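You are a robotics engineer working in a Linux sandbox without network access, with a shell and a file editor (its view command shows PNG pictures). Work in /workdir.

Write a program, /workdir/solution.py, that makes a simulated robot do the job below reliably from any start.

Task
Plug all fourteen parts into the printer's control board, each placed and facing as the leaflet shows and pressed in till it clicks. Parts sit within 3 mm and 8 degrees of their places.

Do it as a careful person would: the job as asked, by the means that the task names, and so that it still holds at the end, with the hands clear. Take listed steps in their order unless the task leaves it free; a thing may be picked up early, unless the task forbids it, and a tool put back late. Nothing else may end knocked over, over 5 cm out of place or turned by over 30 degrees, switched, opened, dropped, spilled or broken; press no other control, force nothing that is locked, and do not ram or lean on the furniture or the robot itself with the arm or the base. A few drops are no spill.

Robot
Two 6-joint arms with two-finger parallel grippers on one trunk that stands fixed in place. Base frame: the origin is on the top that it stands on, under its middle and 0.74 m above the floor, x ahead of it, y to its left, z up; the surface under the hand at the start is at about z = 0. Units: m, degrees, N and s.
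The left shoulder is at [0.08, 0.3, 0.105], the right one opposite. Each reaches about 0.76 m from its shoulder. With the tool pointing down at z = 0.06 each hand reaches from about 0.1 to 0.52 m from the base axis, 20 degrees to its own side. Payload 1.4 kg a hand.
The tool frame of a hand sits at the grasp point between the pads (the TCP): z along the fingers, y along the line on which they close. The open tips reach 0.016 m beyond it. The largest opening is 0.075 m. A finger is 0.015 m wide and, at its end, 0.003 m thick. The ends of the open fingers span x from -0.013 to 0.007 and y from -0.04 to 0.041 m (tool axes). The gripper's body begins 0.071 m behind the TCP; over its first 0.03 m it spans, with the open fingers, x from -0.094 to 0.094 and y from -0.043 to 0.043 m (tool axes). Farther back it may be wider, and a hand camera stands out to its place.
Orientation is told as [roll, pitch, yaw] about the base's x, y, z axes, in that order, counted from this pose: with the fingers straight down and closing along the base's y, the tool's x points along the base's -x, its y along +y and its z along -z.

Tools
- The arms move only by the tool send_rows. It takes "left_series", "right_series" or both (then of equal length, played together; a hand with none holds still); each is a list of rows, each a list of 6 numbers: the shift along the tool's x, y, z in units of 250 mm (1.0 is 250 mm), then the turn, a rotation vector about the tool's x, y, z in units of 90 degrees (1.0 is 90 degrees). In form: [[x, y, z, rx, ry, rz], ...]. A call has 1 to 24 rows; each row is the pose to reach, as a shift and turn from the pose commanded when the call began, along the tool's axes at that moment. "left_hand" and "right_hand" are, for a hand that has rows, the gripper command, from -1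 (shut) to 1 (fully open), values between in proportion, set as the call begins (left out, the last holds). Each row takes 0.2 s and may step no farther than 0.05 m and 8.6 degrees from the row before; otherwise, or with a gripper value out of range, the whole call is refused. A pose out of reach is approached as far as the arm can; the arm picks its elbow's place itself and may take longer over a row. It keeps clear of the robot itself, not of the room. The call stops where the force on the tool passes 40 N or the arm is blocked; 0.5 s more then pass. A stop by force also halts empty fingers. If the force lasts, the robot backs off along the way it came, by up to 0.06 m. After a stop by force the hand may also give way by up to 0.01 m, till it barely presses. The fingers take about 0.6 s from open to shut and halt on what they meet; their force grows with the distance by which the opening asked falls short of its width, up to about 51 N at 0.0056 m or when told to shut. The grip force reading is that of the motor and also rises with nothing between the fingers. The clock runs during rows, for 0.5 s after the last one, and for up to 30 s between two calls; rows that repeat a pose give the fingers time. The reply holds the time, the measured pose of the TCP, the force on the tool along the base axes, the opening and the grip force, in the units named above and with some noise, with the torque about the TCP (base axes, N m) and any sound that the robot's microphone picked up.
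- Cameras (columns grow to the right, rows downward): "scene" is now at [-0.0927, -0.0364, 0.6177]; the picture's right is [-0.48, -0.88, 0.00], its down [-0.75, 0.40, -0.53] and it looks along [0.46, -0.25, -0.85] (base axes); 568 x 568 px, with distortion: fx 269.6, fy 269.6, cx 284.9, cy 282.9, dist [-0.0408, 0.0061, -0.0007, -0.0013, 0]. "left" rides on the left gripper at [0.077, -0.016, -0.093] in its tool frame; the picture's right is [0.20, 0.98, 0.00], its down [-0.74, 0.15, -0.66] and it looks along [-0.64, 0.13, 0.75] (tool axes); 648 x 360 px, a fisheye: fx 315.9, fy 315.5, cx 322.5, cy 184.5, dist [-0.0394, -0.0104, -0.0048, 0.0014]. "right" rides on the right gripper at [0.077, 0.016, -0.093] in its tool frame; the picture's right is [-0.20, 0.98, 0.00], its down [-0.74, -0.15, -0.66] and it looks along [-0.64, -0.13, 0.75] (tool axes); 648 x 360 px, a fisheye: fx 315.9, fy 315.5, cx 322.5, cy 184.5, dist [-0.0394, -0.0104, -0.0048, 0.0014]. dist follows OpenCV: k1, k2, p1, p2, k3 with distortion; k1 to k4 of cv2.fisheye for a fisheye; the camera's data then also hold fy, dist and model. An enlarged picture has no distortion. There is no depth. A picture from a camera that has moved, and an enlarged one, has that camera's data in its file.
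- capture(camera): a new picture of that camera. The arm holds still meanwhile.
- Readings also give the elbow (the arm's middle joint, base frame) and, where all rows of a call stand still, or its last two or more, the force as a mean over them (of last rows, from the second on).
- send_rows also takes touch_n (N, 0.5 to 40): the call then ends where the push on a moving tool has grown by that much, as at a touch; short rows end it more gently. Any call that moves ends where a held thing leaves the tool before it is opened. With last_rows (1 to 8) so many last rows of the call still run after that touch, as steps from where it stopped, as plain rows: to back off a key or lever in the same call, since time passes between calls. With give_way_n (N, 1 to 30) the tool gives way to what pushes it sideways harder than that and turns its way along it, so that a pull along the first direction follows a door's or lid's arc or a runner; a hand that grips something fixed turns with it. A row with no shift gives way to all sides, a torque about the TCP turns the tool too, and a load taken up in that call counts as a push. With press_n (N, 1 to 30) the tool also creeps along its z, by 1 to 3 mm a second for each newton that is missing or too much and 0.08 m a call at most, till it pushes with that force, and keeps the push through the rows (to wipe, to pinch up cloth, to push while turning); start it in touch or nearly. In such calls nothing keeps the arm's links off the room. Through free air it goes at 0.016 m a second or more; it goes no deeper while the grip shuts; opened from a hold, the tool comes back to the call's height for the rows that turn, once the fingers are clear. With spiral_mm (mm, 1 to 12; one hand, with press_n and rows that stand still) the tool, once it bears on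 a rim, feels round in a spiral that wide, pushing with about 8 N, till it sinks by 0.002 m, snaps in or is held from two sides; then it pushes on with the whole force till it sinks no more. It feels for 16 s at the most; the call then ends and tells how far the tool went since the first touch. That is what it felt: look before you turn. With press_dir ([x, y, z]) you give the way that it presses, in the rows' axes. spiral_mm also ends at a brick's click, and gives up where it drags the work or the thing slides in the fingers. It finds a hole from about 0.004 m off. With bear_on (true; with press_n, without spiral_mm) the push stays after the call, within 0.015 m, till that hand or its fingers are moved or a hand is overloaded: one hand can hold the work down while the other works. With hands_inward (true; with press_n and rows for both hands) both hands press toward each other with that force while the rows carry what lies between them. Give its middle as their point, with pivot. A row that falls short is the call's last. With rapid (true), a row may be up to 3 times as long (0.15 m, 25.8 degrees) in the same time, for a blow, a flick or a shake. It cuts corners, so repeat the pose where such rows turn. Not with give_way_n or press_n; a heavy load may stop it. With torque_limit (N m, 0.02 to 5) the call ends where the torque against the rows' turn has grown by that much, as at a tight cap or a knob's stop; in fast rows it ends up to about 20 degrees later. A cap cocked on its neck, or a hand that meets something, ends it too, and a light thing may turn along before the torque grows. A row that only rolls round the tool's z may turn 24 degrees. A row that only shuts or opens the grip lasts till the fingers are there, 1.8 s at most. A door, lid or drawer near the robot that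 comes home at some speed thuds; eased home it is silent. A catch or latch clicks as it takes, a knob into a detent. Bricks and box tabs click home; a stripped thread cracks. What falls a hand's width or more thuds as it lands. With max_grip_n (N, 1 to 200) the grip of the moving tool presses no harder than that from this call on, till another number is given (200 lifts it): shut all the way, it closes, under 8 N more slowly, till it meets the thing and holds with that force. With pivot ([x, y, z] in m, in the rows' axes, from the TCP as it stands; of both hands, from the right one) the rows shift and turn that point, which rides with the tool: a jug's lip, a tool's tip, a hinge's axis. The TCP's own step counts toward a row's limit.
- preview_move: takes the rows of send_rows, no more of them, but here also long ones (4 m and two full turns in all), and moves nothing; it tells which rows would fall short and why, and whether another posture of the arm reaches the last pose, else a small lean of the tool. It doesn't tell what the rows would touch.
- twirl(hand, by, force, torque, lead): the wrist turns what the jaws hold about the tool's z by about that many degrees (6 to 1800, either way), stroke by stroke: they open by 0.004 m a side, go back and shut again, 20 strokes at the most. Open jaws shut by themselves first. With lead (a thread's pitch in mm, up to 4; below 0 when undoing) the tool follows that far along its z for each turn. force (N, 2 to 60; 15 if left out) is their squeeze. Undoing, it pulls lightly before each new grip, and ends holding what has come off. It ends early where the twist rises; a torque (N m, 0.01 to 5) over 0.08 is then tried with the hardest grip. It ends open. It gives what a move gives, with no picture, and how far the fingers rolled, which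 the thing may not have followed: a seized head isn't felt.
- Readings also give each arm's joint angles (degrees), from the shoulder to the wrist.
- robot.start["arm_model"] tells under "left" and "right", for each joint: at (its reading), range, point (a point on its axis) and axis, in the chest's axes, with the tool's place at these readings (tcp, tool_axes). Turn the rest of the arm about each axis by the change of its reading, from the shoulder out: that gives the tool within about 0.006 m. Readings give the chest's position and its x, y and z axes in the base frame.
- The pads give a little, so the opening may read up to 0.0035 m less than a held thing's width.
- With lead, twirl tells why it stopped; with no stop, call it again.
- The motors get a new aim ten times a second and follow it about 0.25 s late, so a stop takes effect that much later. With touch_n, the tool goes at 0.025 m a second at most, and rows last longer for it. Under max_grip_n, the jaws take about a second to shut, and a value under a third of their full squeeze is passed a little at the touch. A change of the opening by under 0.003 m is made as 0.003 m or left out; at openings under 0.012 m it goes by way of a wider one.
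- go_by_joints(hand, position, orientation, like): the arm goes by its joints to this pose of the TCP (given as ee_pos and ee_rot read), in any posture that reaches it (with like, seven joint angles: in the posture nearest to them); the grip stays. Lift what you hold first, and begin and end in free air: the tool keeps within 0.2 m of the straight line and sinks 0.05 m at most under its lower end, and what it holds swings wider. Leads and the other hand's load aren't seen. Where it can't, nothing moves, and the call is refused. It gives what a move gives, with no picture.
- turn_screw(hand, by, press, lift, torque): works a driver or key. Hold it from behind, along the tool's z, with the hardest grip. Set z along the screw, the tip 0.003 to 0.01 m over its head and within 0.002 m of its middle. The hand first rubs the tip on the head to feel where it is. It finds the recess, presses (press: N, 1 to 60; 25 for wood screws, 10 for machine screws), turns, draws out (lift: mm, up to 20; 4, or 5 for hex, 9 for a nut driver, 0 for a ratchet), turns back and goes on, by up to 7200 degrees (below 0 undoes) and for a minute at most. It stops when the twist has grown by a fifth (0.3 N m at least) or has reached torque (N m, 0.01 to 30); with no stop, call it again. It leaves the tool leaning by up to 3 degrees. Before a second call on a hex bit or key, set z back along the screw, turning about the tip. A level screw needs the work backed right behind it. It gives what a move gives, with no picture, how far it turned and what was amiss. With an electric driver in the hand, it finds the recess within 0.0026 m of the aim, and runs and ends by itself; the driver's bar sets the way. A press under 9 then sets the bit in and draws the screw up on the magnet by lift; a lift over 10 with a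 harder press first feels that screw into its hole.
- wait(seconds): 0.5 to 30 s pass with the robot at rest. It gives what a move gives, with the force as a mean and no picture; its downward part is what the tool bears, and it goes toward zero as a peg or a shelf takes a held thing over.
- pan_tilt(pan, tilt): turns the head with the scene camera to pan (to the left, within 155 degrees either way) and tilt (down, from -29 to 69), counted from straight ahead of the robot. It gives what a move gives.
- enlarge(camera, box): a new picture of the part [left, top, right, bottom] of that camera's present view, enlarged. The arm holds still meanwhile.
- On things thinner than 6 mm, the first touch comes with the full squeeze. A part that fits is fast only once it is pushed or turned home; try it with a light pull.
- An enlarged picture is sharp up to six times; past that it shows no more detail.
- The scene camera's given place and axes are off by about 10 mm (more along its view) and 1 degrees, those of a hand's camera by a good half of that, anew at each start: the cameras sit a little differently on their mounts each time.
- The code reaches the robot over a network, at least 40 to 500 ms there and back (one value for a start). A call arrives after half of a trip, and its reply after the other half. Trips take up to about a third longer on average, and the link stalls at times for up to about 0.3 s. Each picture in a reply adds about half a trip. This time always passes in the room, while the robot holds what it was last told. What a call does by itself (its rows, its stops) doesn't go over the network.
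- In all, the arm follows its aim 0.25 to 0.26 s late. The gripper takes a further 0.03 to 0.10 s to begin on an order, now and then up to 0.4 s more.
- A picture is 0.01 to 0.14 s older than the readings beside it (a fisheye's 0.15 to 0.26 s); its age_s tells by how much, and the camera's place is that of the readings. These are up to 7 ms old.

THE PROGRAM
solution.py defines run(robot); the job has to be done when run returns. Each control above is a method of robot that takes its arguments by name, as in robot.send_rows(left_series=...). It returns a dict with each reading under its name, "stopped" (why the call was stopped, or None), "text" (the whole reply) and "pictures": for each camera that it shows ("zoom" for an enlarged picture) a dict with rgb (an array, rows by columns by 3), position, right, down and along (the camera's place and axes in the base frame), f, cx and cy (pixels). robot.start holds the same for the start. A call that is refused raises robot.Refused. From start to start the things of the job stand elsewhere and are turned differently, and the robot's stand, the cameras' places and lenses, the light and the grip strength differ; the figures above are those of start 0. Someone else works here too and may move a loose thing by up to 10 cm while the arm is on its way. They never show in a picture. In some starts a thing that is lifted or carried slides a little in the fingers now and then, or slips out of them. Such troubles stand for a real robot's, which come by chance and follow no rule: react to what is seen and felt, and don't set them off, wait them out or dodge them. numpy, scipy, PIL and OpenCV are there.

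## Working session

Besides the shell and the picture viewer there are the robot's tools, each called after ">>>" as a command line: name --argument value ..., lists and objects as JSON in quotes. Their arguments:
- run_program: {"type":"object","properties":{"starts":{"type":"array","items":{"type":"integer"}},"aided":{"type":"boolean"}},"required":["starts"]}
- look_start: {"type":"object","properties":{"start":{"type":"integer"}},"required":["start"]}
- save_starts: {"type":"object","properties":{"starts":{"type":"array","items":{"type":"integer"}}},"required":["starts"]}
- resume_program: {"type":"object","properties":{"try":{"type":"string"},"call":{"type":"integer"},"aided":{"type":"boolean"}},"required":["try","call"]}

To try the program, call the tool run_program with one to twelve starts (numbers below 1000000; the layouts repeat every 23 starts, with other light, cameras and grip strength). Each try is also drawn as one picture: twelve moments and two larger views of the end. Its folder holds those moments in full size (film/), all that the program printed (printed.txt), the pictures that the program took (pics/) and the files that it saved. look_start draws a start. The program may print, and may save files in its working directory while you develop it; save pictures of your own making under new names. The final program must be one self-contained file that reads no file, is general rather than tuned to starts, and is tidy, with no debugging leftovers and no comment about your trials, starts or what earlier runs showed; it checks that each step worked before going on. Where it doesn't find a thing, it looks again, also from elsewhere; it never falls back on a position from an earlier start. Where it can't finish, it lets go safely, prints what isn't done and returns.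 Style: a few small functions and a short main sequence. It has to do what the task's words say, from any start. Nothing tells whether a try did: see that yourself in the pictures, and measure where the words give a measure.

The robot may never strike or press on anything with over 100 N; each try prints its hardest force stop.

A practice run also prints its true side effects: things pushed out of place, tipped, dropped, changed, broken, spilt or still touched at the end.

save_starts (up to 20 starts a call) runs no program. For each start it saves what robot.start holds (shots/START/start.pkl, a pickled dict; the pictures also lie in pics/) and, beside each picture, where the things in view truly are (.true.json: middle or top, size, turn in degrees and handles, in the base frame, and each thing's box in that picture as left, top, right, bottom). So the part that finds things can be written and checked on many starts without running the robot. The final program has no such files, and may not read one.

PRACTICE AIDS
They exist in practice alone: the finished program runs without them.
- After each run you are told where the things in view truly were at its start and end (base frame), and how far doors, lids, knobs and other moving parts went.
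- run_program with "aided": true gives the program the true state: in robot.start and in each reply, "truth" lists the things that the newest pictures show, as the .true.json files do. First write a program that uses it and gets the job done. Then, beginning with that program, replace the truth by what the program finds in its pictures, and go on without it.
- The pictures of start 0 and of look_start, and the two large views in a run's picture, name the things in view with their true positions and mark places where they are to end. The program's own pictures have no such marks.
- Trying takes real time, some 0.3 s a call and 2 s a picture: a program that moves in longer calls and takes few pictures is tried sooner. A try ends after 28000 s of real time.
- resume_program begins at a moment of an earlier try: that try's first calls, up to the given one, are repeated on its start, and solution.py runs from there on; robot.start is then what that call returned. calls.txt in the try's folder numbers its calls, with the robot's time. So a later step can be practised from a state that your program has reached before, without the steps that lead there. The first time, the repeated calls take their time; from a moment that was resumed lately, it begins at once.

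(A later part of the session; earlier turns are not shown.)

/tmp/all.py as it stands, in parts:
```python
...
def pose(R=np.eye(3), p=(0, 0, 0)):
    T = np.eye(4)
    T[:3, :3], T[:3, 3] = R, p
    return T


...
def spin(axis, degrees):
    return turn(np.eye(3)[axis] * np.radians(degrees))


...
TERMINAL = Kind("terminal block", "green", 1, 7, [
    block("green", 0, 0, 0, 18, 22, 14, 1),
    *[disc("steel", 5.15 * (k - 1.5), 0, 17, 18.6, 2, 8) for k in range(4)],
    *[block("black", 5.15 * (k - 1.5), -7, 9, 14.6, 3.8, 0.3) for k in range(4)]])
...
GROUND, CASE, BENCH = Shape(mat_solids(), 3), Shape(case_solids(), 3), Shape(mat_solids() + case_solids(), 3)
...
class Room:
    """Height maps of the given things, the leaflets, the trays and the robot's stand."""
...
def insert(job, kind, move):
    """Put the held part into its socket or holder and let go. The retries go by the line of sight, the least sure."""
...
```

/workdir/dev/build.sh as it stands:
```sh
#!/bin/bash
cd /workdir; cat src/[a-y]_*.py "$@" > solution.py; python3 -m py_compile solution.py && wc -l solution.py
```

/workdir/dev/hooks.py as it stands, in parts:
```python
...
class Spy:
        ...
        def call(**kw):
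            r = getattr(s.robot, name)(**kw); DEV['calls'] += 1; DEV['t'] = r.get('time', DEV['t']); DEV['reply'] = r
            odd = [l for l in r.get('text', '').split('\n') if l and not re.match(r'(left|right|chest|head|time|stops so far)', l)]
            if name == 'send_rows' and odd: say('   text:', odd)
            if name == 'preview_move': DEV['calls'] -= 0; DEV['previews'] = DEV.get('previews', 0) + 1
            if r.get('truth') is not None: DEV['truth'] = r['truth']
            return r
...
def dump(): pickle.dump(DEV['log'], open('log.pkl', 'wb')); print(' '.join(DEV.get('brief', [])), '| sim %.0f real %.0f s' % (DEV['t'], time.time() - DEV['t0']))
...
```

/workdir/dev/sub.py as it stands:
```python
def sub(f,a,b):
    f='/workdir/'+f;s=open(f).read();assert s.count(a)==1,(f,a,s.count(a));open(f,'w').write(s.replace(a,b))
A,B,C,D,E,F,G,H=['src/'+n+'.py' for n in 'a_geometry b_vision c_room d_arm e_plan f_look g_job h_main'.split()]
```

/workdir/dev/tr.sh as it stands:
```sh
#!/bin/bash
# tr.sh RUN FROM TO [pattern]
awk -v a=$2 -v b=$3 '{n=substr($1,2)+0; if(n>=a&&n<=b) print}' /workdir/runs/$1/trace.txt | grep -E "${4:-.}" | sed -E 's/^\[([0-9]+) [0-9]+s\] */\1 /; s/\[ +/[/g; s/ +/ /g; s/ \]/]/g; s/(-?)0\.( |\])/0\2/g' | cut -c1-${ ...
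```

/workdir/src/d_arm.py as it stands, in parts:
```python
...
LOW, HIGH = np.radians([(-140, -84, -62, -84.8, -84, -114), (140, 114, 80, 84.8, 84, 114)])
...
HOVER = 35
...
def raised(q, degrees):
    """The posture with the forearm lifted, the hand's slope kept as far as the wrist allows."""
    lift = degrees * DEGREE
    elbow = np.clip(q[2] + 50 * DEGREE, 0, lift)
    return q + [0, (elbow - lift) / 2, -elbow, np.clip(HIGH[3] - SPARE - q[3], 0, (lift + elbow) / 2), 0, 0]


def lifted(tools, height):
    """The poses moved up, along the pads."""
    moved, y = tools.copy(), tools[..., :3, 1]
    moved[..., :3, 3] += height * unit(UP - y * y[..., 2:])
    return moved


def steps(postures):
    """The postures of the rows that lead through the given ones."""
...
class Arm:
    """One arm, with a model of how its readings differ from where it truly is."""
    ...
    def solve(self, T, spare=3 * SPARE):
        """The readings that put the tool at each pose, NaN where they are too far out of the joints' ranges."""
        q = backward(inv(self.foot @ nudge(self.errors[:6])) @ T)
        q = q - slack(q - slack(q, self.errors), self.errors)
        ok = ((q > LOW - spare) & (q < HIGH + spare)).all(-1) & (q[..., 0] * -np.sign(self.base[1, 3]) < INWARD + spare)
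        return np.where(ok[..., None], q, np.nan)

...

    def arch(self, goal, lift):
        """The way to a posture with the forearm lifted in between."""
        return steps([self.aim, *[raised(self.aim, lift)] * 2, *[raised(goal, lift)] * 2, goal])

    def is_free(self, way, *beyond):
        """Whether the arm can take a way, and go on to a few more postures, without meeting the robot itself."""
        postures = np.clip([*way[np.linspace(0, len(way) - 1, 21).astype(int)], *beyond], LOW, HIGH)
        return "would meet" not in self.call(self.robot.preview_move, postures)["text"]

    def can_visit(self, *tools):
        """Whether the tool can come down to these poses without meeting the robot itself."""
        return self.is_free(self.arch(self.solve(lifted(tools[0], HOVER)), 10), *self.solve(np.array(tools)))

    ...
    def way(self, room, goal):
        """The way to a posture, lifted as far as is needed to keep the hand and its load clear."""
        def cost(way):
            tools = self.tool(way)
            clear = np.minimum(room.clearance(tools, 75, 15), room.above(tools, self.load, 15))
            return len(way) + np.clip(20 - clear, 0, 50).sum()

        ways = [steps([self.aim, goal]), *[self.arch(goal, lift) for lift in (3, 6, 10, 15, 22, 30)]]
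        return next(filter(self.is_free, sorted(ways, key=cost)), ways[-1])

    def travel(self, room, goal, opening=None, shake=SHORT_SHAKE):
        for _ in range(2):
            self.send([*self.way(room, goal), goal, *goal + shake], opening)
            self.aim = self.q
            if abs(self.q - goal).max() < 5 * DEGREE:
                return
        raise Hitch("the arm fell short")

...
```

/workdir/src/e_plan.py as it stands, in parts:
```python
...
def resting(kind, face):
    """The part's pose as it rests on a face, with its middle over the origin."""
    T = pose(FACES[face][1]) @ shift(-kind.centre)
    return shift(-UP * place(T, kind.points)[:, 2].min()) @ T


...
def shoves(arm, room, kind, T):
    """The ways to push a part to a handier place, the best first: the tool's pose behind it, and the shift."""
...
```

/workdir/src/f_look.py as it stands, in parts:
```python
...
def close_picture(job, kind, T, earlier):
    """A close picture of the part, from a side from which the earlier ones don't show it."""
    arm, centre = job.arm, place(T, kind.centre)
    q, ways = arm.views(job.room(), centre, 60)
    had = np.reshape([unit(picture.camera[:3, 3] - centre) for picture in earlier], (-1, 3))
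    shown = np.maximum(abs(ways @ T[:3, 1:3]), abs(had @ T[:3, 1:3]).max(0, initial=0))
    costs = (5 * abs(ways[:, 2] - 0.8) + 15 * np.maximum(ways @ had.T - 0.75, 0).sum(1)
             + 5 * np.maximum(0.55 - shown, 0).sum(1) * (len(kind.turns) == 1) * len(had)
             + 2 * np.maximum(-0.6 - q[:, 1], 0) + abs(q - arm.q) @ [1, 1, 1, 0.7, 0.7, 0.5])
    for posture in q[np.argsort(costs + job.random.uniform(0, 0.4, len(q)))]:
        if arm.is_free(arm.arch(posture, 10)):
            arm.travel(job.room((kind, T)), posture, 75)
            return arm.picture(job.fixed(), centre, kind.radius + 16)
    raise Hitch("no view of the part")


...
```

>>> run_program --starts '[1,3,15,6]'

```text
start 1: the program ran to its end; ended at 946 s after 1624 calls; force stops 0; side effects: none; picture: runs/026_start1/film.png
truly, at the start (base frame, m): stepper driver middle [0.288, -0.04, 0.016], turned 102.0 degrees; stepper driver middle [0.3, -0.095, 0.018], turned -168.0 degrees; stepper driver middle [0.237, -0.153, 0.016], turned 165.0 degrees; stepper driver middle [0.241, -0.482, 0.016], turned 24.0 degrees; stepper driver middle [0.271, -0.156, 0.02], turned 99.0 degrees; red blade fuse middle [0.43, -0.168, 0.011], turned -112.0 degrees; blue blade fuse middle [0.374, -0.085, 0.011], turned -145.0 degrees; yellow blade fuse middle [0.404, -0.324, 0.011], turned 43.0 degrees; terminal block middle [0.112, -0.248, 0.007], turned 86.0 degrees; terminal block middle [0.211, -0.074, 0.015], turned -122.0 degrees; heater relay middle [0.279, -0.559, 0.016], turned -125.0 degrees; wireless card middle [0.268, -0.52, 0.027], turned -90.0 degrees; firmware stick middle [0.213, -0.52, 0.031], turned -90.0 degrees; board fan middle [0.268, -0.605, 0.02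], turned -90.0 degrees; drop off tray middle [0.458, 0.27, 0.03], turned -90.0 degrees; electronics board middle [0.298, -0.35, 0.01], turned -90.0 degrees
truly, at the end (base frame, m): stepper driver middle [0.288, -0.04, 0.016], turned 102.0 degrees; stepper driver middle [0.3, -0.095, 0.018], turned -168.0 degrees; stepper driver middle [0.237, -0.153, 0.016], turned 165.0 degrees; stepper driver middle [0.241, -0.482, 0.016], turned 24.0 degrees; stepper driver middle [0.271, -0.156, 0.02], turned 99.0 degrees; red blade fuse middle [0.43, -0.168, 0.011], turned -112.0 degrees; blue blade fuse middle [0.374, -0.085, 0.011], turned -145.0 degrees; yellow blade fuse middle [0.404, -0.324, 0.011], turned 43.0 degrees; terminal block middle [0.112, -0.248, 0.007], turned 86.0 degrees; terminal block middle [0.211, -0.278, 0.033], turned -91.0 degrees; heater relay middle [0.279, -0.559, 0.016], turned -125.0 degrees; wireless card middle [0.268, -0.52, 0.027], turned -90.0 degrees; firmware stick middle [0.213, -0.52, 0.031], turned -90.0 degrees; board fan middle [0.268, -0.605, 0.02], turned -90.0 degrees; drop off tray middle [0.458, 0.27, 0.03], turned -90.0 degrees; control board case middle [0.258, -0.35, 0.023], turned -90.0 degrees
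term3+(144:fingers can't get ) term0 FAILED(334:fingers can't get ;420:fingers can't get ;506:fingers can't get ;592:fingers can't get ) | sim 350 real 1530 s

start 3: the program ran to its end; ended at 897 s after 456 calls; force stops 0; side effects: none; picture: runs/026_start3/film.png
truly, at the start (base frame, m): stepper driver middle [0.179, 0.155, 0.016], turned 116.0 degrees; stepper driver middle [0.389, 0.143, 0.016], turned -101.0 degrees; stepper driver middle [0.406, -0.09, 0.016], turned -141.0 degrees; stepper driver middle [0.42, 0.021, 0.016], turned 60.0 degrees; stepper driver middle [0.373, -0.151, 0.016], turned -140.0 degrees; red blade fuse middle [0.361, -0.068, 0.011], turned -12.0 degrees; blue blade fuse middle [0.301, 0.136, 0.011], turned -167.0 degrees; yellow blade fuse middle [0.28, -0.022, 0.011], turned -18.0 degrees; terminal block middle [0.118, -0.187, 0.007], turned 36.0 degrees; terminal block middle [0.144, -0.253, 0.007], turned 18.0 degrees; heater relay middle [0.372, -0.289, 0.016], turned -47.0 degrees; wireless card middle [0.268, -0.32, 0.027], turned -90.0 degrees; firmware stick middle [0.213, -0.32, 0.031], turned -90.0 degrees; board fan middle [0.268, -0.405, 0.02], turned -90.0 degrees; site model leaflet middle [0.572, -0.375, 0.133], turned -90.0 degrees; drop off tray middle [0.458, 0.47, 0.03], turned -90.0 degrees
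truly, at the end (base frame, m): stepper driver middle [0.179, 0.155, 0.016], turned 116.0 degrees; stepper driver middle [0.389, 0.143, 0.016], turned -101.0 degrees; stepper driver middle [0.406, -0.09, 0.016], turned -141.0 degrees; stepper driver middle [0.42, 0.021, 0.016], turned 60.0 degrees; stepper driver middle [0.373, -0.151, 0.016], turned -140.0 degrees; red blade fuse middle [0.361, -0.068, 0.011], turned -12.0 degrees; blue blade fuse middle [0.301, 0.136, 0.011], turned -167.0 degrees; yellow blade fuse middle [0.28, -0.022, 0.011], turned -18.0 degrees; terminal block middle [0.211, -0.078, 0.033], turned -90.0 degrees; terminal block middle [0.144, -0.253, 0.007], turned 18.0 degrees; heater relay middle [0.372, -0.289, 0.016], turned -46.0 degrees; wireless card middle [0.268, -0.32, 0.027], turned -90.0 degrees; firmware stick middle [0.213, -0.32, 0.031], turned -90.0 degrees; board fan middle [0.268, -0.405, 0.02], turned -90.0 degrees; drop off tray middle [0.458, 0.47, 0.03], turned -90.0 degrees; control board leaflet middle [0.567, 0.066, 0.133], turned -89.0 degrees
term3+ term0 FAILED(171:fingers can't get ;190:fingers can't get ;209:fingers can't get ;228:fingers can't get ) | sim 339 real 1309 s

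start 15: the program ran to its end; ended at 1695 s after 4168 calls; force stops 0; side effects: none; picture: runs/026_start15/film.png
truly, at the start (base frame, m): stepper driver middle [0.357, -0.059, 0.02], turned -8.0 degrees; stepper driver middle [0.208, -0.061, 0.016], turned 42.0 degrees; stepper driver middle [0.409, -0.23, 0.016], turned -2.0 degrees; stepper driver middle [0.365, -0.289, 0.016], turned -1.0 degrees; stepper driver middle [0.406, -0.502, 0.016], turned 175.0 degrees; red blade fuse middle [0.374, -0.137, 0.011], turned 149.0 degrees; blue blade fuse middle [0.293, -0.013, 0.007], turned 96.0 degrees; yellow blade fuse middle [0.295, -0.203, 0.011], turned -41.0 degrees; terminal block middle [0.14, -0.159, 0.01], turned -115.0 degrees; terminal block middle [0.113, -0.232, 0.007], turned -128.0 degrees; heater relay middle [0.423, -0.427, 0.016], turned -56.0 degrees; wireless card middle [0.268, -0.52, 0.027], turned -90.0 degrees; firmware stick middle [0.213, -0.52, 0.031], turned -90.0 degrees; board fan middle [0.268, -0.605, 0.02], turned -90.0 degrees; drop off tray middle [0.458, 0.27, 0.03], turned -90.0 degrees; electronics board middle [0.298, -0.35, 0.01], turned -90.0 degrees
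truly, at the end (base frame, m): stepper driver middle [0.357, -0.059, 0.02], turned -8.0 degrees; stepper driver middle [0.208, -0.061, 0.016], turned 42.0 degrees; stepper driver middle [0.409, -0.23, 0.016], turned -2.0 degrees; stepper driver middle [0.365, -0.289, 0.016], turned -1.0 degrees; stepper driver middle [0.406, -0.502, 0.016], turned 175.0 degrees; red blade fuse middle [0.374, -0.137, 0.011], turned 149.0 degrees; blue blade fuse middle [0.293, -0.013, 0.007], turned 95.0 degrees; yellow blade fuse middle [0.295, -0.203, 0.011], turned -41.0 degrees; terminal block middle [0.211, -0.278, 0.033], turned -90.0 degrees; terminal block middle [0.113, -0.232, 0.007], turned -128.0 degrees; heater relay middle [0.423, -0.427, 0.016], turned -56.0 degrees; wireless card middle [0.268, -0.52, 0.027], turned -90.0 degrees; firmware stick middle [0.213, -0.52, 0.031], turned -90.0 degrees; board fan middle [0.268, -0.605, 0.02], turned -90.0 degrees; drop off tray middle [0.458, 0.27, 0.03], turned -90.0 degrees; control board case middle [0.258, -0.35, 0.023], turned -90.0 degrees
term3+(234:fingers can't get ;412:fingers can't get ;590:fingers can't get ;768:fingers can't get ) term0 FAILED(1240:fingers can't get ;1436:fingers can't get ;1630:fingers can't get ;1824:fingers can't get ) | sim 637 real 2498 s

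start 6: the program ran to its end; ended at 2047 s after 1656 calls; force stops 0; side effects: none; picture: runs/026_start6/film.png
truly, at the start (base frame, m): stepper driver middle [0.338, -0.094, 0.022], turned -71.0 degrees; stepper driver middle [0.248, -0.007, 0.008], turned -23.0 degrees; stepper driver middle [0.4, -0.286, 0.016], turned -155.0 degrees; stepper driver middle [0.325, -0.13, 0.022], turned 80.0 degrees; stepper driver middle [0.362, -0.408, 0.016], turned -120.0 degrees; red blade fuse middle [0.408, -0.176, 0.011], turned 156.0 degrees; blue blade fuse middle [0.395, -0.105, 0.011], turned 93.0 degrees; yellow blade fuse middle [0.403, -0.342, 0.011], turned -120.0 degrees; terminal block middle [0.134, -0.14, 0.007], turned -116.0 degrees; heater relay middle [0.361, -0.538, 0.016], turned -118.0 degrees; wireless card middle [0.268, -0.52, 0.027], turned -90.0 degrees; firmware stick middle [0.213, -0.52, 0.031], turned -90.0 degrees; board fan middle [0.268, -0.605, 0.02], turned -90.0 degrees; drop off tray middle [0.458, 0.27, 0.03], turned -90.0 degrees; electronics board middle [0.298, -0.35, 0.01], turned -90.0 degrees; control board case middle [0.258, -0.35, 0.023], turned -90.0 degrees
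truly, at the end (base frame, m): stepper driver middle [0.338, -0.094, 0.022], turned -71.0 degrees; stepper driver middle [0.248, -0.007, 0.008], turned -23.0 degrees; stepper driver middle [0.4, -0.286, 0.016], turned -155.0 degrees; stepper driver middle [0.325, -0.13, 0.022], turned 80.0 degrees; stepper driver middle [0.362, -0.408, 0.016], turned -120.0 degrees; red blade fuse middle [0.408, -0.176, 0.011], turned 156.0 degrees; blue blade fuse middle [0.395, -0.105, 0.011], turned 93.0 degrees; yellow blade fuse middle [0.403, -0.342, 0.011], turned -120.0 degrees; terminal block middle [0.146, -0.361, 0.011], turned -21.0 degrees; terminal block middle [0.211, -0.278, 0.033], turned -91.0 degrees; heater relay middle [0.361, -0.538, 0.016], turned -118.0 degrees; wireless card middle [0.268, -0.52, 0.027], turned -90.0 degrees; firmware stick middle [0.213, -0.52, 0.031], turned -90.0 degrees; board fan middle [0.268, -0.605, 0.02], turned -90.0 degrees; drop off tray middle [0.458, 0.27, 0.03], turned -90.0 degrees; control board case middle [0.258, -0.35, 0.023], turned -90.0 degrees
term6--+(131:fingers can't get ;210:fingers can't get ;289:fingers can't get ;486:part doesn't go in) term0 FAILED(606:fingers can't get ;676:fingers can't get ;746:fingers can't get ;816:fingers can't get ) | sim 986 real 2202 s
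```

```bash
cd /workdir; for s in 1 3 15 6; do echo "--- $s"; W=220 dev/tr.sh 026_start$s 0 700 | grep -E "not free|short|plan|shove|HITCH|gather|travel" | awk '/not free/{n++; if(n%12!=1) next} {print}' | head -16; done
```

```text
--- 1
47 gather 22s heat[21,-208] term[-47,275] step[13,194] term[-146,105] step[31,309] step[-20,197] step[-26,-118] step[42,255] yell[146,26] blue[117,264] red[166,183] wire[7,-165]
59 gather 11s heat[21,-208] term[-48,275] term[-147,105] step[31,309] step[-20,197] firm[-43,-172] step[13,194] step[-26,-119] step[43,254] yell[140,30] blue[116,264] red[167,183] wire[5,-164]
60 not free [-115. 1. 7. 80 0 1.] [71. 15. 35. 75. 18. -71.] : row 22, 23 (row 22: arm meet robot's body; short by 0.026 m and 0.0 degrees; no clear posture reaches last pose from here)
144 HITCH the fingers can't get at the part
148 gather 13s heat[21,-208] term[-147,105] term[-47,275] step[31,309] step[-20,197] step[13,194] step[-26,-119] step[43,254] firm[-45,-176] yell[140,30] blue[116,264] red[172,181] wire[5,-165]
172 plan 4s right LAY x lean 5 5 pad [0 -1.1 9.2] width 22.0 open 36.0 to [-40.4 271.9 15.1] q [70 6. 32. 51. -4. -79.]
197 plan 2s right UP x lean 40 45 pad [0 0.7 9.9] width 22.0 open 36.0 to [-65.4 219.9 8.5] q [79. 39. 4. 78. -24. -35.]
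222 plan 1s right PLUG y lean 0 0 pad [-3. -0.1 16.3] width 14.2 open 28.2 to [-46.1 71.9 23.5] q [61. -4. 39. 53. 1. -45.]
256 gather 20s heat[21,-208] term[-147,105] step[31,309] step[-20,197] step[13,194] step[-26,-119] step[43,254] yell[141,30] blue[116,264] red[172,182] wire[5,-166] firm[-51,-158]
334 HITCH the fingers can't get at the part
338 gather 17s heat[21,-208] term[-147,105] step[31,309] step[-20,197] step[13,194] step[-26,-119] step[44,255] yell[141,30] blue[116,264] red[172,181] wire[5,-165] firm[-49,-159]
342 gather 17s heat[21,-208] term[-147,105] step[31,309] step[-21,197] step[13,194] step[43,255] step[-26,-119] yell[141,30] blue[116,264] red[172,181] wire[5,-164] firm[-50,-160]
420 HITCH the fingers can't get at the part
424 gather 14s heat[21,-208] term[-147,105] step[-21,197] step[31,309] step[13,194] step[-26,-119] step[43,254] yell[141,30] blue[116,264] red[172,182] wire[7,-165] firm[-49,-161]
428 gather 19s heat[21,-208] term[-147,105] step[31,309] step[-20,197] step[13,194] step[-26,-119] step[43,254] yell[140,30] blue[117,264] red[172,181] wire[7,-165] firm[-50,-160]
506 HITCH the fingers can't get at the part
--- 3
51 gather 28s heat[115,-139] term[-114,-102] firm[-44,-171] term[-142,-34] step[148,61] step[-78,305] step[131,293] step[115,0] step[163,171] yell[22,128] blue[43,286] wire[4,-165] red[103,82]
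72 plan 3s right LAY z lean 25 25 pad [6.9 7.7 9.3] width 18.6 open 32.6 to [-142.6 129. 7.1] q [50 9. 38. 67. 7. 13.]
98 plan 2s right UP x lean 45 40 pad [0 0.6 10] width 22.0 open 36.0 to [75. -240.4 8.5] q [83. -26. 69. 1. -5. 8.]
124 plan 1s right PLUG y lean 0 0 pad [0 -0.1 16.3] width 14.2 open 28.2 to [-46.9 72.2 23.5] q [-17. 16. 17. 57. 0 -16.]
160 gather 17s heat[113,-139] term[-115,-101] firm[-44,-171] step[148,61] step[115,0] step[-79,305] step[130,292] step[163,171] yell[17,129] blue[44,286] wire[5,-165] red[98,83]
161 not free [-114. -1. 10 79. 0 0] [59. 7. 34. 63. 15. -47.] : row 21, 22, 23 (row 21: arm meet robot's body; short by 0.01 m and 1.0 degrees; another posture of arm reaches last pose)
171 HITCH the fingers can't get at the part
175 gather 13s heat[114,-139] term[-115,-101] firm[-44,-171] step[148,61] step[115,0] step[-79,305] step[130,293] step[163,171] yell[17,129] blue[44,286] wire[5,-165] red[98,83]
179 gather 19s heat[113,-139] term[-115,-101] firm[-44,-171] step[148,61] step[-79,305] step[115,0] step[130,293] step[163,171] yell[23,129] blue[44,286] red[98,83] wire[5,-165]
190 HITCH the fingers can't get at the part
194 gather 14s heat[114,-139] term[-115,-101] firm[-44,-171] step[148,61] step[-79,305] step[116,0] step[130,292] step[163,171] yell[18,129] blue[44,286] wire[8,-168] red[98,83]
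198 gather 16s heat[113,-139] term[-115,-101] firm[-44,-171] step[148,61] step[115,0] step[-78,305] step[130,293] step[162,171] yell[17,129] blue[44,286] red[98,83] wire[5,-165]
209 HITCH the fingers can't get at the part
213 gather 16s heat[113,-139] term[-115,-101] firm[-44,-171] step[149,61] step[-79,305] step[115,0] step[130,293] step[163,171] yell[17,129] blue[44,286] wire[7,-167] red[98,83]
217 gather 16s heat[114,-139] term[-115,-101] firm[-44,-171] step[148,61] step[-79,305] step[116,0] step[130,292] step[163,171] yell[17,129] blue[44,286] red[98,83] wire[5,-165]
228 HITCH the fingers can't get at the part
--- 15
24 not free [29. -9. 29. 74. -22. -16.] [59. -43. 57. 71. -35. -68.] : row 21 (row 21: arm meet robot's body; short by 0.001 m and 3.0 degrees; no clear posture reaches last pose from here; it does w
52 gather 31s heat[165,-77] term[-145,120] step[148,-153] term[-120,192] step[148,-153] step[-50,288] step[99,290] yell[37,147] step[108,61] red[116,212] wire[5,-163] blue[36,336]
64 gather 16s heat[164,-76] term[-146,120] step[148,-153] term[-120,192] step[148,-152] step[-50,288] step[100,290] yell[38,147] step[108,61] red[116,212] wire[5,-163] blue[35,336]
234 HITCH the fingers can't get at the part
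238 gather 19s heat[164,-76] term[-146,120] term[-119,192] step[148,-152] step[148,-152] step[-50,289] step[100,290] yell[37,148] step[107,61] red[116,212] wire[5,-163] blue[36,336]
242 gather 16s heat[164,-76] term[-146,120] step[148,-152] term[-120,192] step[148,-152] step[-49,288] step[100,290] yell[38,147] red[116,212] step[108,61] wire[5,-163] blue[35,336]
412 HITCH the fingers can't get at the part
416 gather 21s heat[164,-76] term[-145,120] step[148,-152] term[-119,192] step[148,-152] step[-50,288] step[100,290] yell[37,148] step[108,61] red[116,212] wire[5,-163] blue[36,336]
420 gather 16s heat[164,-76] term[-146,120] step[148,-152] term[-120,192] step[148,-152] step[100,290] step[-50,288] yell[38,147] step[107,61] red[116,212] wire[5,-163] blue[35,336]
590 HITCH the fingers can't get at the part
594 gather 18s heat[164,-76] term[-146,120] term[-119,192] step[148,-152] step[148,-153] step[-50,288] step[100,290] yell[38,147] step[108,61] red[116,212] wire[5,-163] blue[35,336]
598 gather 20s heat[164,-76] term[-145,119] step[148,-152] term[-119,192] step[148,-152] step[-50,288] step[100,290] yell[38,147] red[116,212] step[107,61] wire[5,-163] blue[35,336]
--- 6
48 gather 27s heat[103,-188] step[143,64] step[69,221] term[-124,211] term[-112,-10] step[104,-58] firm[-46,-172] blue[70,223] step[79,256] yell[146,7] red[145,175] wire[5,-163] step[-9,343]
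60 gather 13s heat[103,-188] firm[-37,-182] step[143,64] term[-113,-10] term[-124,210] step[104,-58] step[69,220] yell[146,7] blue[84,251] red[151,173] wire[5,-163] step[-11,343]
61 not free [-115. 1. 8. 80 -1. 0] [-65. 12. 31. 71. -10 68.] : row 21, 22 (row 21: arm meet robot's body; short by 0.012 m and 2.0 degrees; another posture of arm reaches last pose)
131 HITCH the fingers can't get at the part
135 gather 15s heat[103,-188] firm[-37,-182] step[143,64] term[-113,-10] term[-124,210] step[104,-58] step[69,220] yell[146,7] step[77,254] blue[137,245] red[151,173] wire[5,-163] step[-11,343]
139 gather 14s heat[103,-188] firm[-37,-182] step[143,64] term[-113,-10] term[-124,211] step[104,-58] step[69,220] blue[103,-61] yell[146,7] step[77,254] red[151,173] wire[5,-163] step[-10,343]
210 HITCH the fingers can't get at the part
214 gather 12s heat[103,-188] firm[-37,-182] step[143,64] term[-113,-10] term[-124,210] step[69,220] step[104,-58] yell[146,7] step[77,254] blue[137,245] red[151,173] wire[5,-163] step[-11,343]
218 gather 17s heat[103,-188] firm[-37,-182] step[143,64] term[-113,-10] term[-124,211] step[69,220] step[104,-58] yell[146,7] step[77,254] blue[137,245] red[151,173] wire[5,-163] step[-11,343]
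289 HITCH the fingers can't get at the part
293 gather 19s heat[103,-188] firm[-37,-182] step[143,64] term[-113,-10] term[-124,210] step[104,-58] step[69,220] yell[146,7] step[77,254] blue[137,245] red[151,173] wire[5,-163] step[-10,343]
317 plan 5s right LAY x lean 0 0 pad [0 -1.1 9.3] width 22.0 open 36.0 to [-142.6 309. 7.1] q [50 -11. 50 54. -3. 73.]
347 plan 6s right LAY x lean 5 5 pad [0 -1.1 9.4] width 22.0 open 36.0 to [-142.6 309. 7.1] q [75. 18. 20 60 -2. -1.]
377 plan 5s right LAY z lean 15 15 pad [-3.2 -0.3 9.3] width 18.6 open 32.6 to [-60.3 288.1 15.1] q [58. 9. 34. 54. 12. 71.]
401 plan 3s right UP x lean 45 40 pad [0 0.6 10] width 22.0 open 36.0 to [-45.3 260.3 8.5] q [58. -25. 67. 5. -1. -3.]
425 plan 2s right PLUG y lean 0 0 pad [-3. -0.1 16.3] width 14.2 open 28.2 to [-46.2 71.8 23.5] q [52. 13. 21. 59. -3. 5.]
```

```bash
cd /workdir; head -26 runs/024_start1/printed.txt | cut -c1-70; for s in 1 3 15; do echo "--- $s"; W=200 dev/tr.sh 023_start$s 0 900 | grep -E "shove|HITCH|look|plan" | head -14; done
```

```text
J6 0 columns y [-220, -190, -160, -130, -100, -70, -40, -10, 20, 50, 8
 -30:  .  .  1 60 60 60 60       60 60 60 60 35 60 60 60
 -10:  .  .  7 60 60 60 60 60 60 60 60 60 60  . 45 60 60
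  10:  .  .  7 60 60 60 60 60 60 60 60 60 60  .  . 14 21
  30:  .  .  1 45 60 60 60 60 60 60 60 60 45  .  .  .  .
  50:  .  .  . 45 60 60 60 60 60 60 60 60 35  .  .  .  .
  70:  .  .  . 35 60 60 60 60 60 60 60 60 21  .  .  .  .
  90:  .  .  . 14 45 60 60 60 60 60 60 45  .  .  .  .  .
 110:  .  .  .  . 35 45 60 60 60 60 45 21  .  .  .  .  .
 130:  .  .  .  .  . 35 45 45 45 45 28  .  .  .  .  .  .
 150:  .  .  .  .  .  . 21 28 28 14  .  .  .  .  .  .  .
J6 90 columns y [-220, -190, -160, -130, -100, -70, -40, -10, 20, 50, 
 -30: 60 60 60 60 60          45 60 60 60  7  .  . 14 60
 -10: 60 60 60 60 60 60       45 60 60 60 21  .  .  . 60
  10:  .  .  . 35 60 60 60 35 45 60 60 60 14  .  .  . 60
  30:  .  .  . 21 45 60 60 45 45 60 60 60  7  .  .  . 35
  50:  .  .  .  . 45 60 60 60 60 60 60 45  .  .  .  .  .
  70:  .  .  .  . 21 45 60 60 60 60 45  .  .  .  .  .  .
  90:  .  .  .  .  .  1 45 60 60 45  .  .  .  .  .  .  .
 110:  .  .  .  .  .  .  . 14  .  .  .  .  .  .  .  .  .
 130:  .  .  .  .  .  .  .  .  .  .  .  .  .  .  .  .  .
 150:  .  .  .  .  .  .  .  .  .  .  .  .  .  .  .  .  .
--- 1
40 shove terminal block [-147.3 104.8 11.9] by [-45. 77.9 0] q [44. 4. 49. 74. 10 -81.]
47 shoved, miss [1. 1.7 -0.3]
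53 HITCH the arm fell short
53 look terminal block odds 900 per 1.8 at [-191.9 177.4 6.2] moved [0.4 -5.4 -5.7] up [-0.01, 1.0, 0.0] turned 135 rested [0 0 0] lead 38 in 2
66 HITCH the arm fell short
66 look terminal block odds 945 per 1.9 at [-191.8 177.3 6.3] moved [0.5 -5.4 -5.6] up [-0.01, 1.0, 0.01] turned 135 rested [0 0 0] lead 21 in 2
71 look terminal block odds 1142 per 2.3 at [-48.3 276.6 15.1] moved [-1.2 1.3 -6.3] up [0.0, 1.0, -0.0] turned 166 rested [0.4 0.3 -1.1] lead 88 in 2
71 plan 1s right LAY x lean 0 0 pad [0 -2.1 6.3] width 22.0 open 36.0 to [-136. -82.4 7.6] q [67. 5. 32. 51. 1. -80]
86 HITCH the arm fell short
95 HITCH the arm fell short
101 look terminal block odds 1039 per 2.1 at [-190.4 177.8 7.1] moved [0.8 -1.9 -5.9] up [0.0, 1.0, -0.0] turned 179 rested [0.2 0.1 0.6] lead 138 in 2
177 shove terminal block [-190.4 177.8 7.1] by [43.3 25. 0] q [79. 11. 40 65. 10 15.]
179 HITCH the arm fell short
282 shove terminal block [-190.4 177.8 7.1] by [50 0 0] q [92. -9. 48. 61. 20 -64.]
--- 3
49 look terminal block odds 1059 per 2.2 at [-140.9 -36.8 7.1] moved [1.6 -2.4 -7.5] up [0.0, 1.0, -0.0] turned 60 rested [0.4 -0.5 -1.5] lead 131 in 3
49 plan 1s right LAY z lean 25 25 pad [6.9 7.7 9.3] width 18.6 open 32.6 to [-142.6 129. 7.1] q [50 9. 38. 67. 7. 13.]
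66 look terminal block odds 981 per 1.9 at [-147. 117.3 7.1] moved [-2. -2.7 0] up [0.0, 1.0, -0.0] turned 0 rested [-0.2 0.1 -0.9] lead 233 in 2
66 plan 1s right UP x lean 45 40 pad [0 0.6 10] width 22.0 open 36.0 to [75. -240.4 8.5] q [82. -26. 69. 1. -5. 7.]
85 look terminal block odds 657 per 1.4 at [74.5 -240.8 17.3] moved [-0.5 -1.3 -0.5] up [0.0, -0.0, 1.0] turned 5 rested [-0.1 -0.2 0.4] lead 127 in 2
85 plan 0s right PLUG y lean 0 0 pad [0 -0.1 16.3] width 14.2 open 28.2 to [-46.9 72.2 23.5] q [-16. 16. 18. 57. 0 -16.]
122 shove terminal block [-113.8 -102.4 7.8] by [0 -140 0] q [45. -1. 46. 66. 8. -44.]
129 shoved, miss [0 2.2 -0.3]
130 HITCH stopped in row 6 (right hand): the arm was blocked (arm near the robot's body); the commanded pose is now the measured one
141 look terminal block odds 997 per 2.0 at [-120.1 -232.5 7.1] moved [-6.3 9.9 -0.7] up [0.0, 1.0, -0.0] turned 24 rested [-0.1 -0.2 0.5] lead 209 in 2
145 shove terminal block [-120.1 -232.5 7.1] by [-23.3 -86.9 0] q [-43. -9. 51. 66. -10 64.]
152 shoved, miss [-0.7 -1.1 2.6]
157 look terminal block odds 1123 per 2.2 at [-146.4 -314.8 7.1] moved [-2.9 4.6 0] up [0.0, 1.0, -0.0] turned 11 rested [0 0 -0.1] lead 157 in 2
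157 plan 1s right UP x lean 40 45 pad [0 6.8 7.3] width 22.0 open 36.0 to [74.6 -240 8.5] q [-88. 30 20 78. 11. 15.]
--- 15
41 shove terminal block [-145.5 119.6 14.5] by [-35.4 35.4 0] q [26. -14. 54. 69. -7. 73.]
47 shoved, miss [19.3 -23.7 -0.1]
66 shove terminal block [-180.8 155. 14.5] by [-25. 43.3 0] q [33. -5. 54. 67. 7. 58.]
68 HITCH the arm fell short
88 shove terminal block [-151. 128.2 12.8] by [-35.4 35.4 0] q [37. -6. 50 67. -5. 53.]
94 shoved, miss [4.5 0.7 0.2]
129 shove terminal block [-186.3 163.5 12.8] by [43.3 -25. 0] q [80 -6. 47. 67. -4. 81.]
135 shoved, miss [-6.9 3.8 -1.1]
136 shove terminal block [-143. 138.5 12.8] by [-45. 77.9 0] q [57. -11. 51. 67. 9. -63.]
143 shoved, miss [0.8 0.6 0.9]
147 HITCH the part isn't there
147 look terminal block odds -1209 per -3.2 at [-172. 213.7 15.5] moved [16. -2.8 2.7] up [-0.78, -0.53, 0.33] turned 151 rested [0 0 0]
159 look terminal block odds 781 per 1.7 at [-118.6 190.1 9.3] moved [1.1 -1.9 -4.7] up [-0.0, -0.0, -1.0] turned 145 rested [0 0 -0.1] lead 171 in 2
159 plan 2s right LAY y lean 30 45 pad [5.3 0 0.5] width 14.0 open 28.0 to [-37. -295.5 23.] q [64. 20 27. 73. -1. 0]
```

View /workdir/runs/026_start1/film.png

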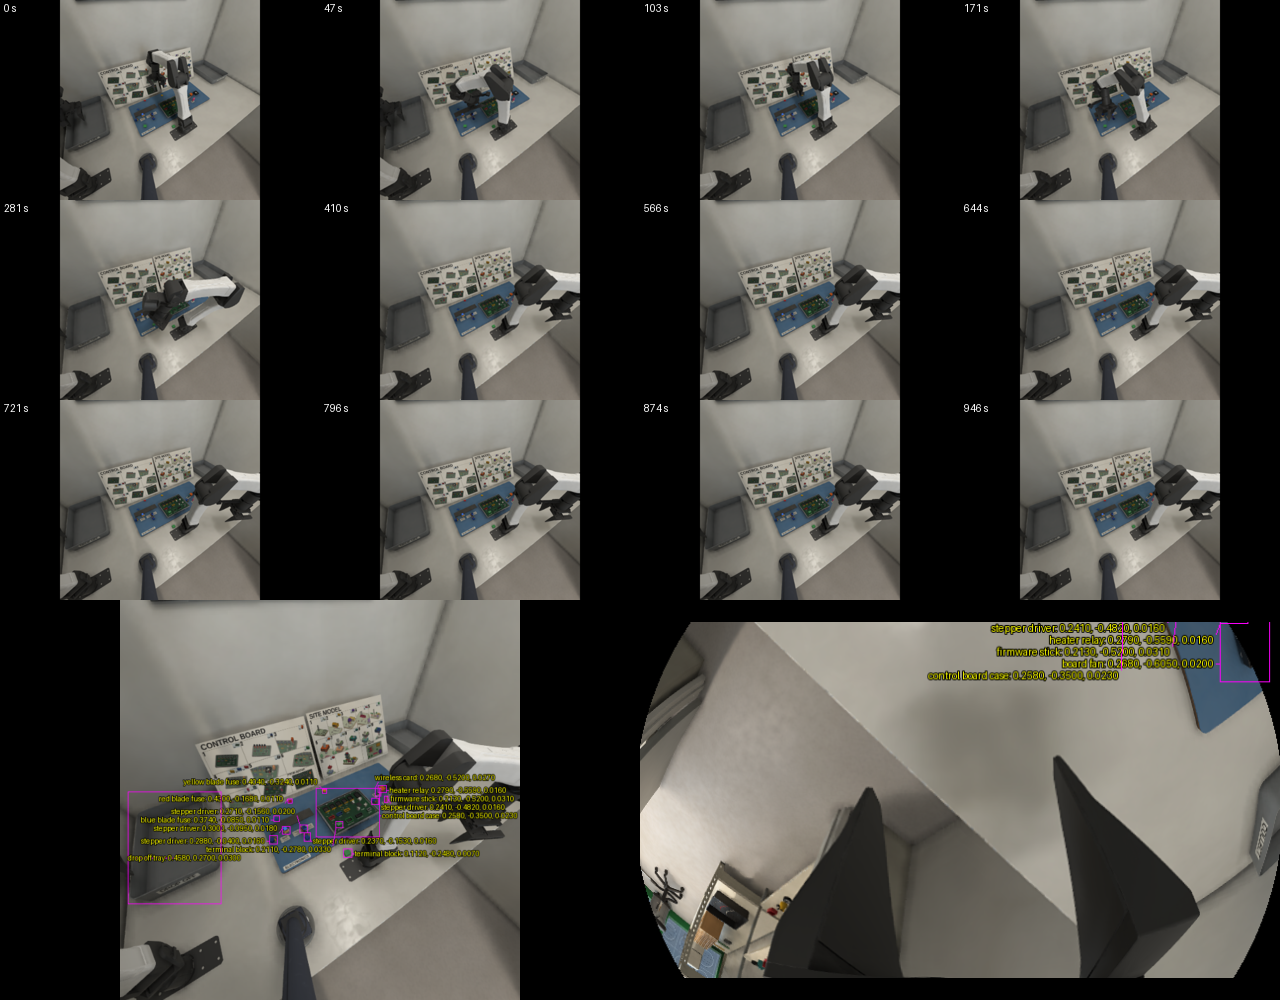

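```bash
cd /workdir; grep -l thaw dev/*.py; ls runs/026_start1/*.state runs/026_start3/*.state runs/026_start15/*.state; cat dev/p9.py; cat dev/lib.py; diff <(sed -n '/^def shoves/,$p' runs/023_start1/solution.py | sed -n '1,22p') <(sed -n '/^def shoves/,$p' src/e_plan.py); sed -n '/^def advance/,/^def work_on/p;/^def shove(/,/^def carry/p' runs/023_start1/solution.py; grep -n -A6 "def is_free" runs/023_start1/solution.py
```

```text
dev/hooks.py
runs/026_start1/s250.state
runs/026_start1/s53.state
runs/026_start15/s1048.state
runs/026_start15/s58.state
runs/026_start3/s153.state
runs/026_start3/s58.state
from p1 import *
for s in (1,3,15):
    rng=np.random.default_rng(s);o,parts=layout(s,rng);r=R();r.start=pickle.load(open(f'../shots/{s}/start.pkl','rb'));arm=Arm(r,'right',o)
    i=np.argmin([norm(T[:3,3]-arm.foot[:3,3]) for k,T in parts]);k,T=parts.pop(i);room=Room(o,FIX+parts);c=place(T,k.centre);print(s,c-arm.foot[:3,3])
    for yaw in (0,45,90,135):
        S=nudge(np.r_[0,0,0,0,0,yaw*DEGREE],c)@T;w=shoves(arm,room,k,S)
        print('  ',len(w),[(way[:2,3].round().tolist(),round(norm((place(t,TIP)-arm.foot[:3,3])[:2])),np.degrees(arm.solve(t)).round().astype(int)[3:].tolist()) for t,way in w[:3]], sum(arm.solve(t)[5]>0 for t,_ in w))
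import os,glob,pickle,time,json
os.environ['OMP_NUM_THREADS']='1';os.environ['OPENBLAS_NUM_THREADS']='1'
exec(compile(''.join(open(f).read() for f in sorted(glob.glob('/workdir/src/[a-y]_*.py'))),'/tmp/all.py','exec'))
open('/tmp/all.py','w').write(''.join(open(f).read() for f in sorted(glob.glob('/workdir/src/[a-y]_*.py'))))
from mont import mont
np.set_printoptions(precision=2,suppress=True,linewidth=180)
def draw(p,things,scale=1,col=(0,255,255),gamma=.75):
    im=cv2.resize((255*np.clip(p.rgb[...,::-1]/255,0,1)**gamma).astype(np.uint8),None,fx=scale,fy=scale,interpolation=cv2.INTER_CUBIC)
    for shape,T in things:
        for u,v in (p.project(place(T,shape.points[outline(p,shape,T)[0]]))+.5)*scale-.5: cv2.circle(im,(int(u*16),int(v*16)),int(16*max(.6,len(im)/450)),col,-1,cv2.LINE_AA,4)
    return im
19,22d18
< 
< 
< # ---------------------------------------------------------------- looking
< 
def shove(job, kind, T, tool, way):
    """Push a part along the table with the fingertips."""
    arm = job.arm
    arm.travel(job.room((kind, T)), arm.solve(lifted(tool, HOVER)), RAKE, SHAKE)
    arm.reach(tool)
    arm.glide(way @ tool, 4)
    arm.glide(lifted(shift(-6 * unit(way[:3, 3])) @ way @ tool, HOVER), 8)


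def carry_out(job, kind, move):
def advance(job, kind, T, seat, tried):
    """Make the part's next move, or shove it where grips are wanting or keep failing. Returns its new pose."""
    arm, room = job.arm, job.room()
    move = None if arm.is_cramped(T) else Planner(arm, room, kind, T, seat, tried).next_move()
    if move is None or repeats(move.tool, tried) > 1:
        for tool, way in shoves(arm, room, kind, T)[:150]:
            if arm.is_free(tool):
                shove(job, kind, T, tool, way)
                return way @ T
    if move is None:
        raise Hitch("the fingers can't get at the part")
    tried.append(move.tool)
    carry_out(job, kind, move)
    return move.goal


def work_on(job, kind, seat):
814:    def is_free(self, T):
815-        """Whether the arm keeps clear of the robot itself with the tool at this pose."""
816-        return "no clear posture" not in self.robot.preview_move(**self.series(self.solve(T[None])))["text"]
817-
818-    def is_cramped(self, T):
819-        """Whether a part lies too near the arm's foot to be gripped or looked at."""
820-        return norm(T[:3, 3] - self.foot[:3, 3]) < 120
```

```bash
cd /workdir/dev; cat > /tmp/ed.py <<'EOF'
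import sys; sys.path.insert(0,'/workdir/dev')
from sub import *
sub(D,'''    def arch(self, goal, lift):
        """The way to a posture with the forearm lifted in between."""
        return steps([self.aim, *[raised(self.aim, lift)] * 2, *[raised(goal, lift)] * 2, goal])
''','''    def detour(self, goal):
        """A way to a posture on which the arm swings and rolls with the hand high up, far from the robot itself."""
        high = [np.r_[q[0], np.radians([-10, 10, 78, 0]), q[5]] for q in (self.aim, goal)]
        return steps([self.aim, raised(self.aim, 6), *high, raised(goal, 6), goal])
''')
sub(D,"self.is_free(self.arch(self.solve(lifted(tools[0], HOVER)), 10), ","self.is_free(self.detour(self.solve(lifted(tools[0], HOVER))), ")
sub(D,'''        ways = [steps([self.aim, goal]), *[self.arch(goal, lift) for lift in (3, 6, 10, 15, 22, 30)]]
''','''        arches = [[raised(self.aim, lift)] * 2 + [raised(goal, lift)] * 2 for lift in (3, 6, 10, 15, 22, 30)]
        ways = [*[steps([self.aim, *arch, goal]) for arch in ([], *arches)], self.detour(goal)]
''')
sub(F,"arm.is_free(arm.arch(posture, 10))","arm.is_free(arm.detour(posture))")
EOF
python3 /tmp/ed.py; cat > x11.py <<'EOF'
import re, pickle
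def run(robot):
    o = np.array([258., -350, 0]); arm = Arm(robot, 'right', o); room = Room(o, [(GROUND, np.eye(4)), (CASE, np.eye(4))]); out = []
    arm.travel(room, np.radians([-115, 0, 8, 80, 0, 0]), 8)
    for at, yaw in (((112, -248), 86), ((144, -253), 18), ((113, -232), -128), ((146, -361), -21), ((124, -407), 30)):
        T = pose(spin(2, yaw), np.r_[at, 0] - o) @ resting(TERMINAL, 2); ways = shoves(arm, room, TERMINAL, T); s = ''
        for tool, way in ways[::max(1, len(ways) // 150)]:
            q = arm.solve(np.array([lifted(tool, HOVER), tool, way @ tool])); d = arm.detour(q[0])
            text = arm.call(robot.preview_move, np.clip([*d[np.linspace(0, len(d) - 1, 21).astype(int)], *q[1:]], LOW, HIGH))['text']
            out.append((at, tool, way, q, text))
            m = re.search(r'fall short: row ([\d, ]+) \(row \d+: (\w+ \w+).*?short by ([\d.]+) m', text)
            s += '.' if not m else 'J' if 'joint' in m[2] else 'w' if int(m[1].split(',')[0]) < 20 else 'h' if int(m[1].split(',')[0]) < 22 else 't' if '22' in m[1] else 'e'
        print(at, len(ways), s)
    pickle.dump(out, open('probe.pkl', 'wb'))
EOF
cd ..; dev/build.sh dev/x11.py
```

```text
1634 solution.py
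```

>>> run_program --starts '[1]'

```text
start 1: the program ran to its end; ended at 53 s after 702 calls; force stops 0; side effects: none; picture: runs/027_start1/film.png
truly, at the start (base frame, m): stepper driver middle [0.288, -0.04, 0.016], turned 102.0 degrees; stepper driver middle [0.3, -0.095, 0.018], turned -168.0 degrees; stepper driver middle [0.237, -0.153, 0.016], turned 165.0 degrees; stepper driver middle [0.241, -0.482, 0.016], turned 24.0 degrees; stepper driver middle [0.271, -0.156, 0.02], turned 99.0 degrees; red blade fuse middle [0.43, -0.168, 0.011], turned -112.0 degrees; blue blade fuse middle [0.374, -0.085, 0.011], turned -145.0 degrees; yellow blade fuse middle [0.404, -0.324, 0.011], turned 43.0 degrees; terminal block middle [0.112, -0.248, 0.007], turned 86.0 degrees; terminal block middle [0.211, -0.074, 0.015], turned -122.0 degrees; heater relay middle [0.279, -0.559, 0.016], turned -125.0 degrees; wireless card middle [0.268, -0.52, 0.027], turned -90.0 degrees; firmware stick middle [0.213, -0.52, 0.031], turned -90.0 degrees; board fan middle [0.268, -0.605, 0.02], turned -90.0 degrees; drop off tray middle [0.458, 0.27, 0.03], turned -90.0 degrees; electronics board middle [0.298, -0.35, 0.01], turned -90.0 degrees
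truly, at the end (base frame, m): stepper driver middle [0.288, -0.04, 0.016], turned 102.0 degrees; stepper driver middle [0.3, -0.095, 0.018], turned -168.0 degrees; stepper driver middle [0.237, -0.153, 0.016], turned 165.0 degrees; stepper driver middle [0.241, -0.482, 0.016], turned 24.0 degrees; stepper driver middle [0.271, -0.156, 0.02], turned 99.0 degrees; red blade fuse middle [0.43, -0.168, 0.011], turned -112.0 degrees; blue blade fuse middle [0.374, -0.085, 0.011], turned -145.0 degrees; yellow blade fuse middle [0.404, -0.324, 0.011], turned 43.0 degrees; terminal block middle [0.112, -0.248, 0.007], turned 86.0 degrees; terminal block middle [0.211, -0.074, 0.015], turned -122.0 degrees; heater relay middle [0.279, -0.559, 0.016], turned -125.0 degrees; wireless card middle [0.268, -0.52, 0.027], turned -90.0 degrees; firmware stick middle [0.213, -0.52, 0.031], turned -90.0 degrees; board fan middle [0.268, -0.605, 0.02], turned -90.0 degrees; drop off tray middle [0.458, 0.27, 0.03], turned -90.0 degrees; control board case middle [0.258, -0.35, 0.023], turned -90.0 degrees
(112, -248) 151 ...t....t..t..tt.tt.eeettete..tt..tttt...ttettheeetteeetteteeettteeeeetteehhhhhttthhhheetteeteeeteeeeettthhttttheeetteeeeeteee.ett.ee..eteeteeee.e..eee
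(144, -253) 107 ......t.......t..........t........t..........t..........t.....................e..........e.................
(113, -232) 217 .........t....t...t......t.t..ttte..ttete.tt..tttee.t...tt...t.et..ttteee..ttteeettteeeeeteeeeeetteeeeeeteteteeeeeeetteeeeeeeteeeeteeeeeee.ettet.e..eteeeeeteeeeeeeee..ee.....eeeeeeeeeeeteeeeeeeeeeeee..e...eeeeeeeeeeee
(146, -361) 58 ..........................................................
(124, -407) 991 ............t.......................t.........t.....t.et...t.........t.t.et..tt...t...ttte.e.t.e...ee.eet..e.ete..eetee.etee..ete.e...ee...eeee..tee...e.e.teeeeteeeee
```

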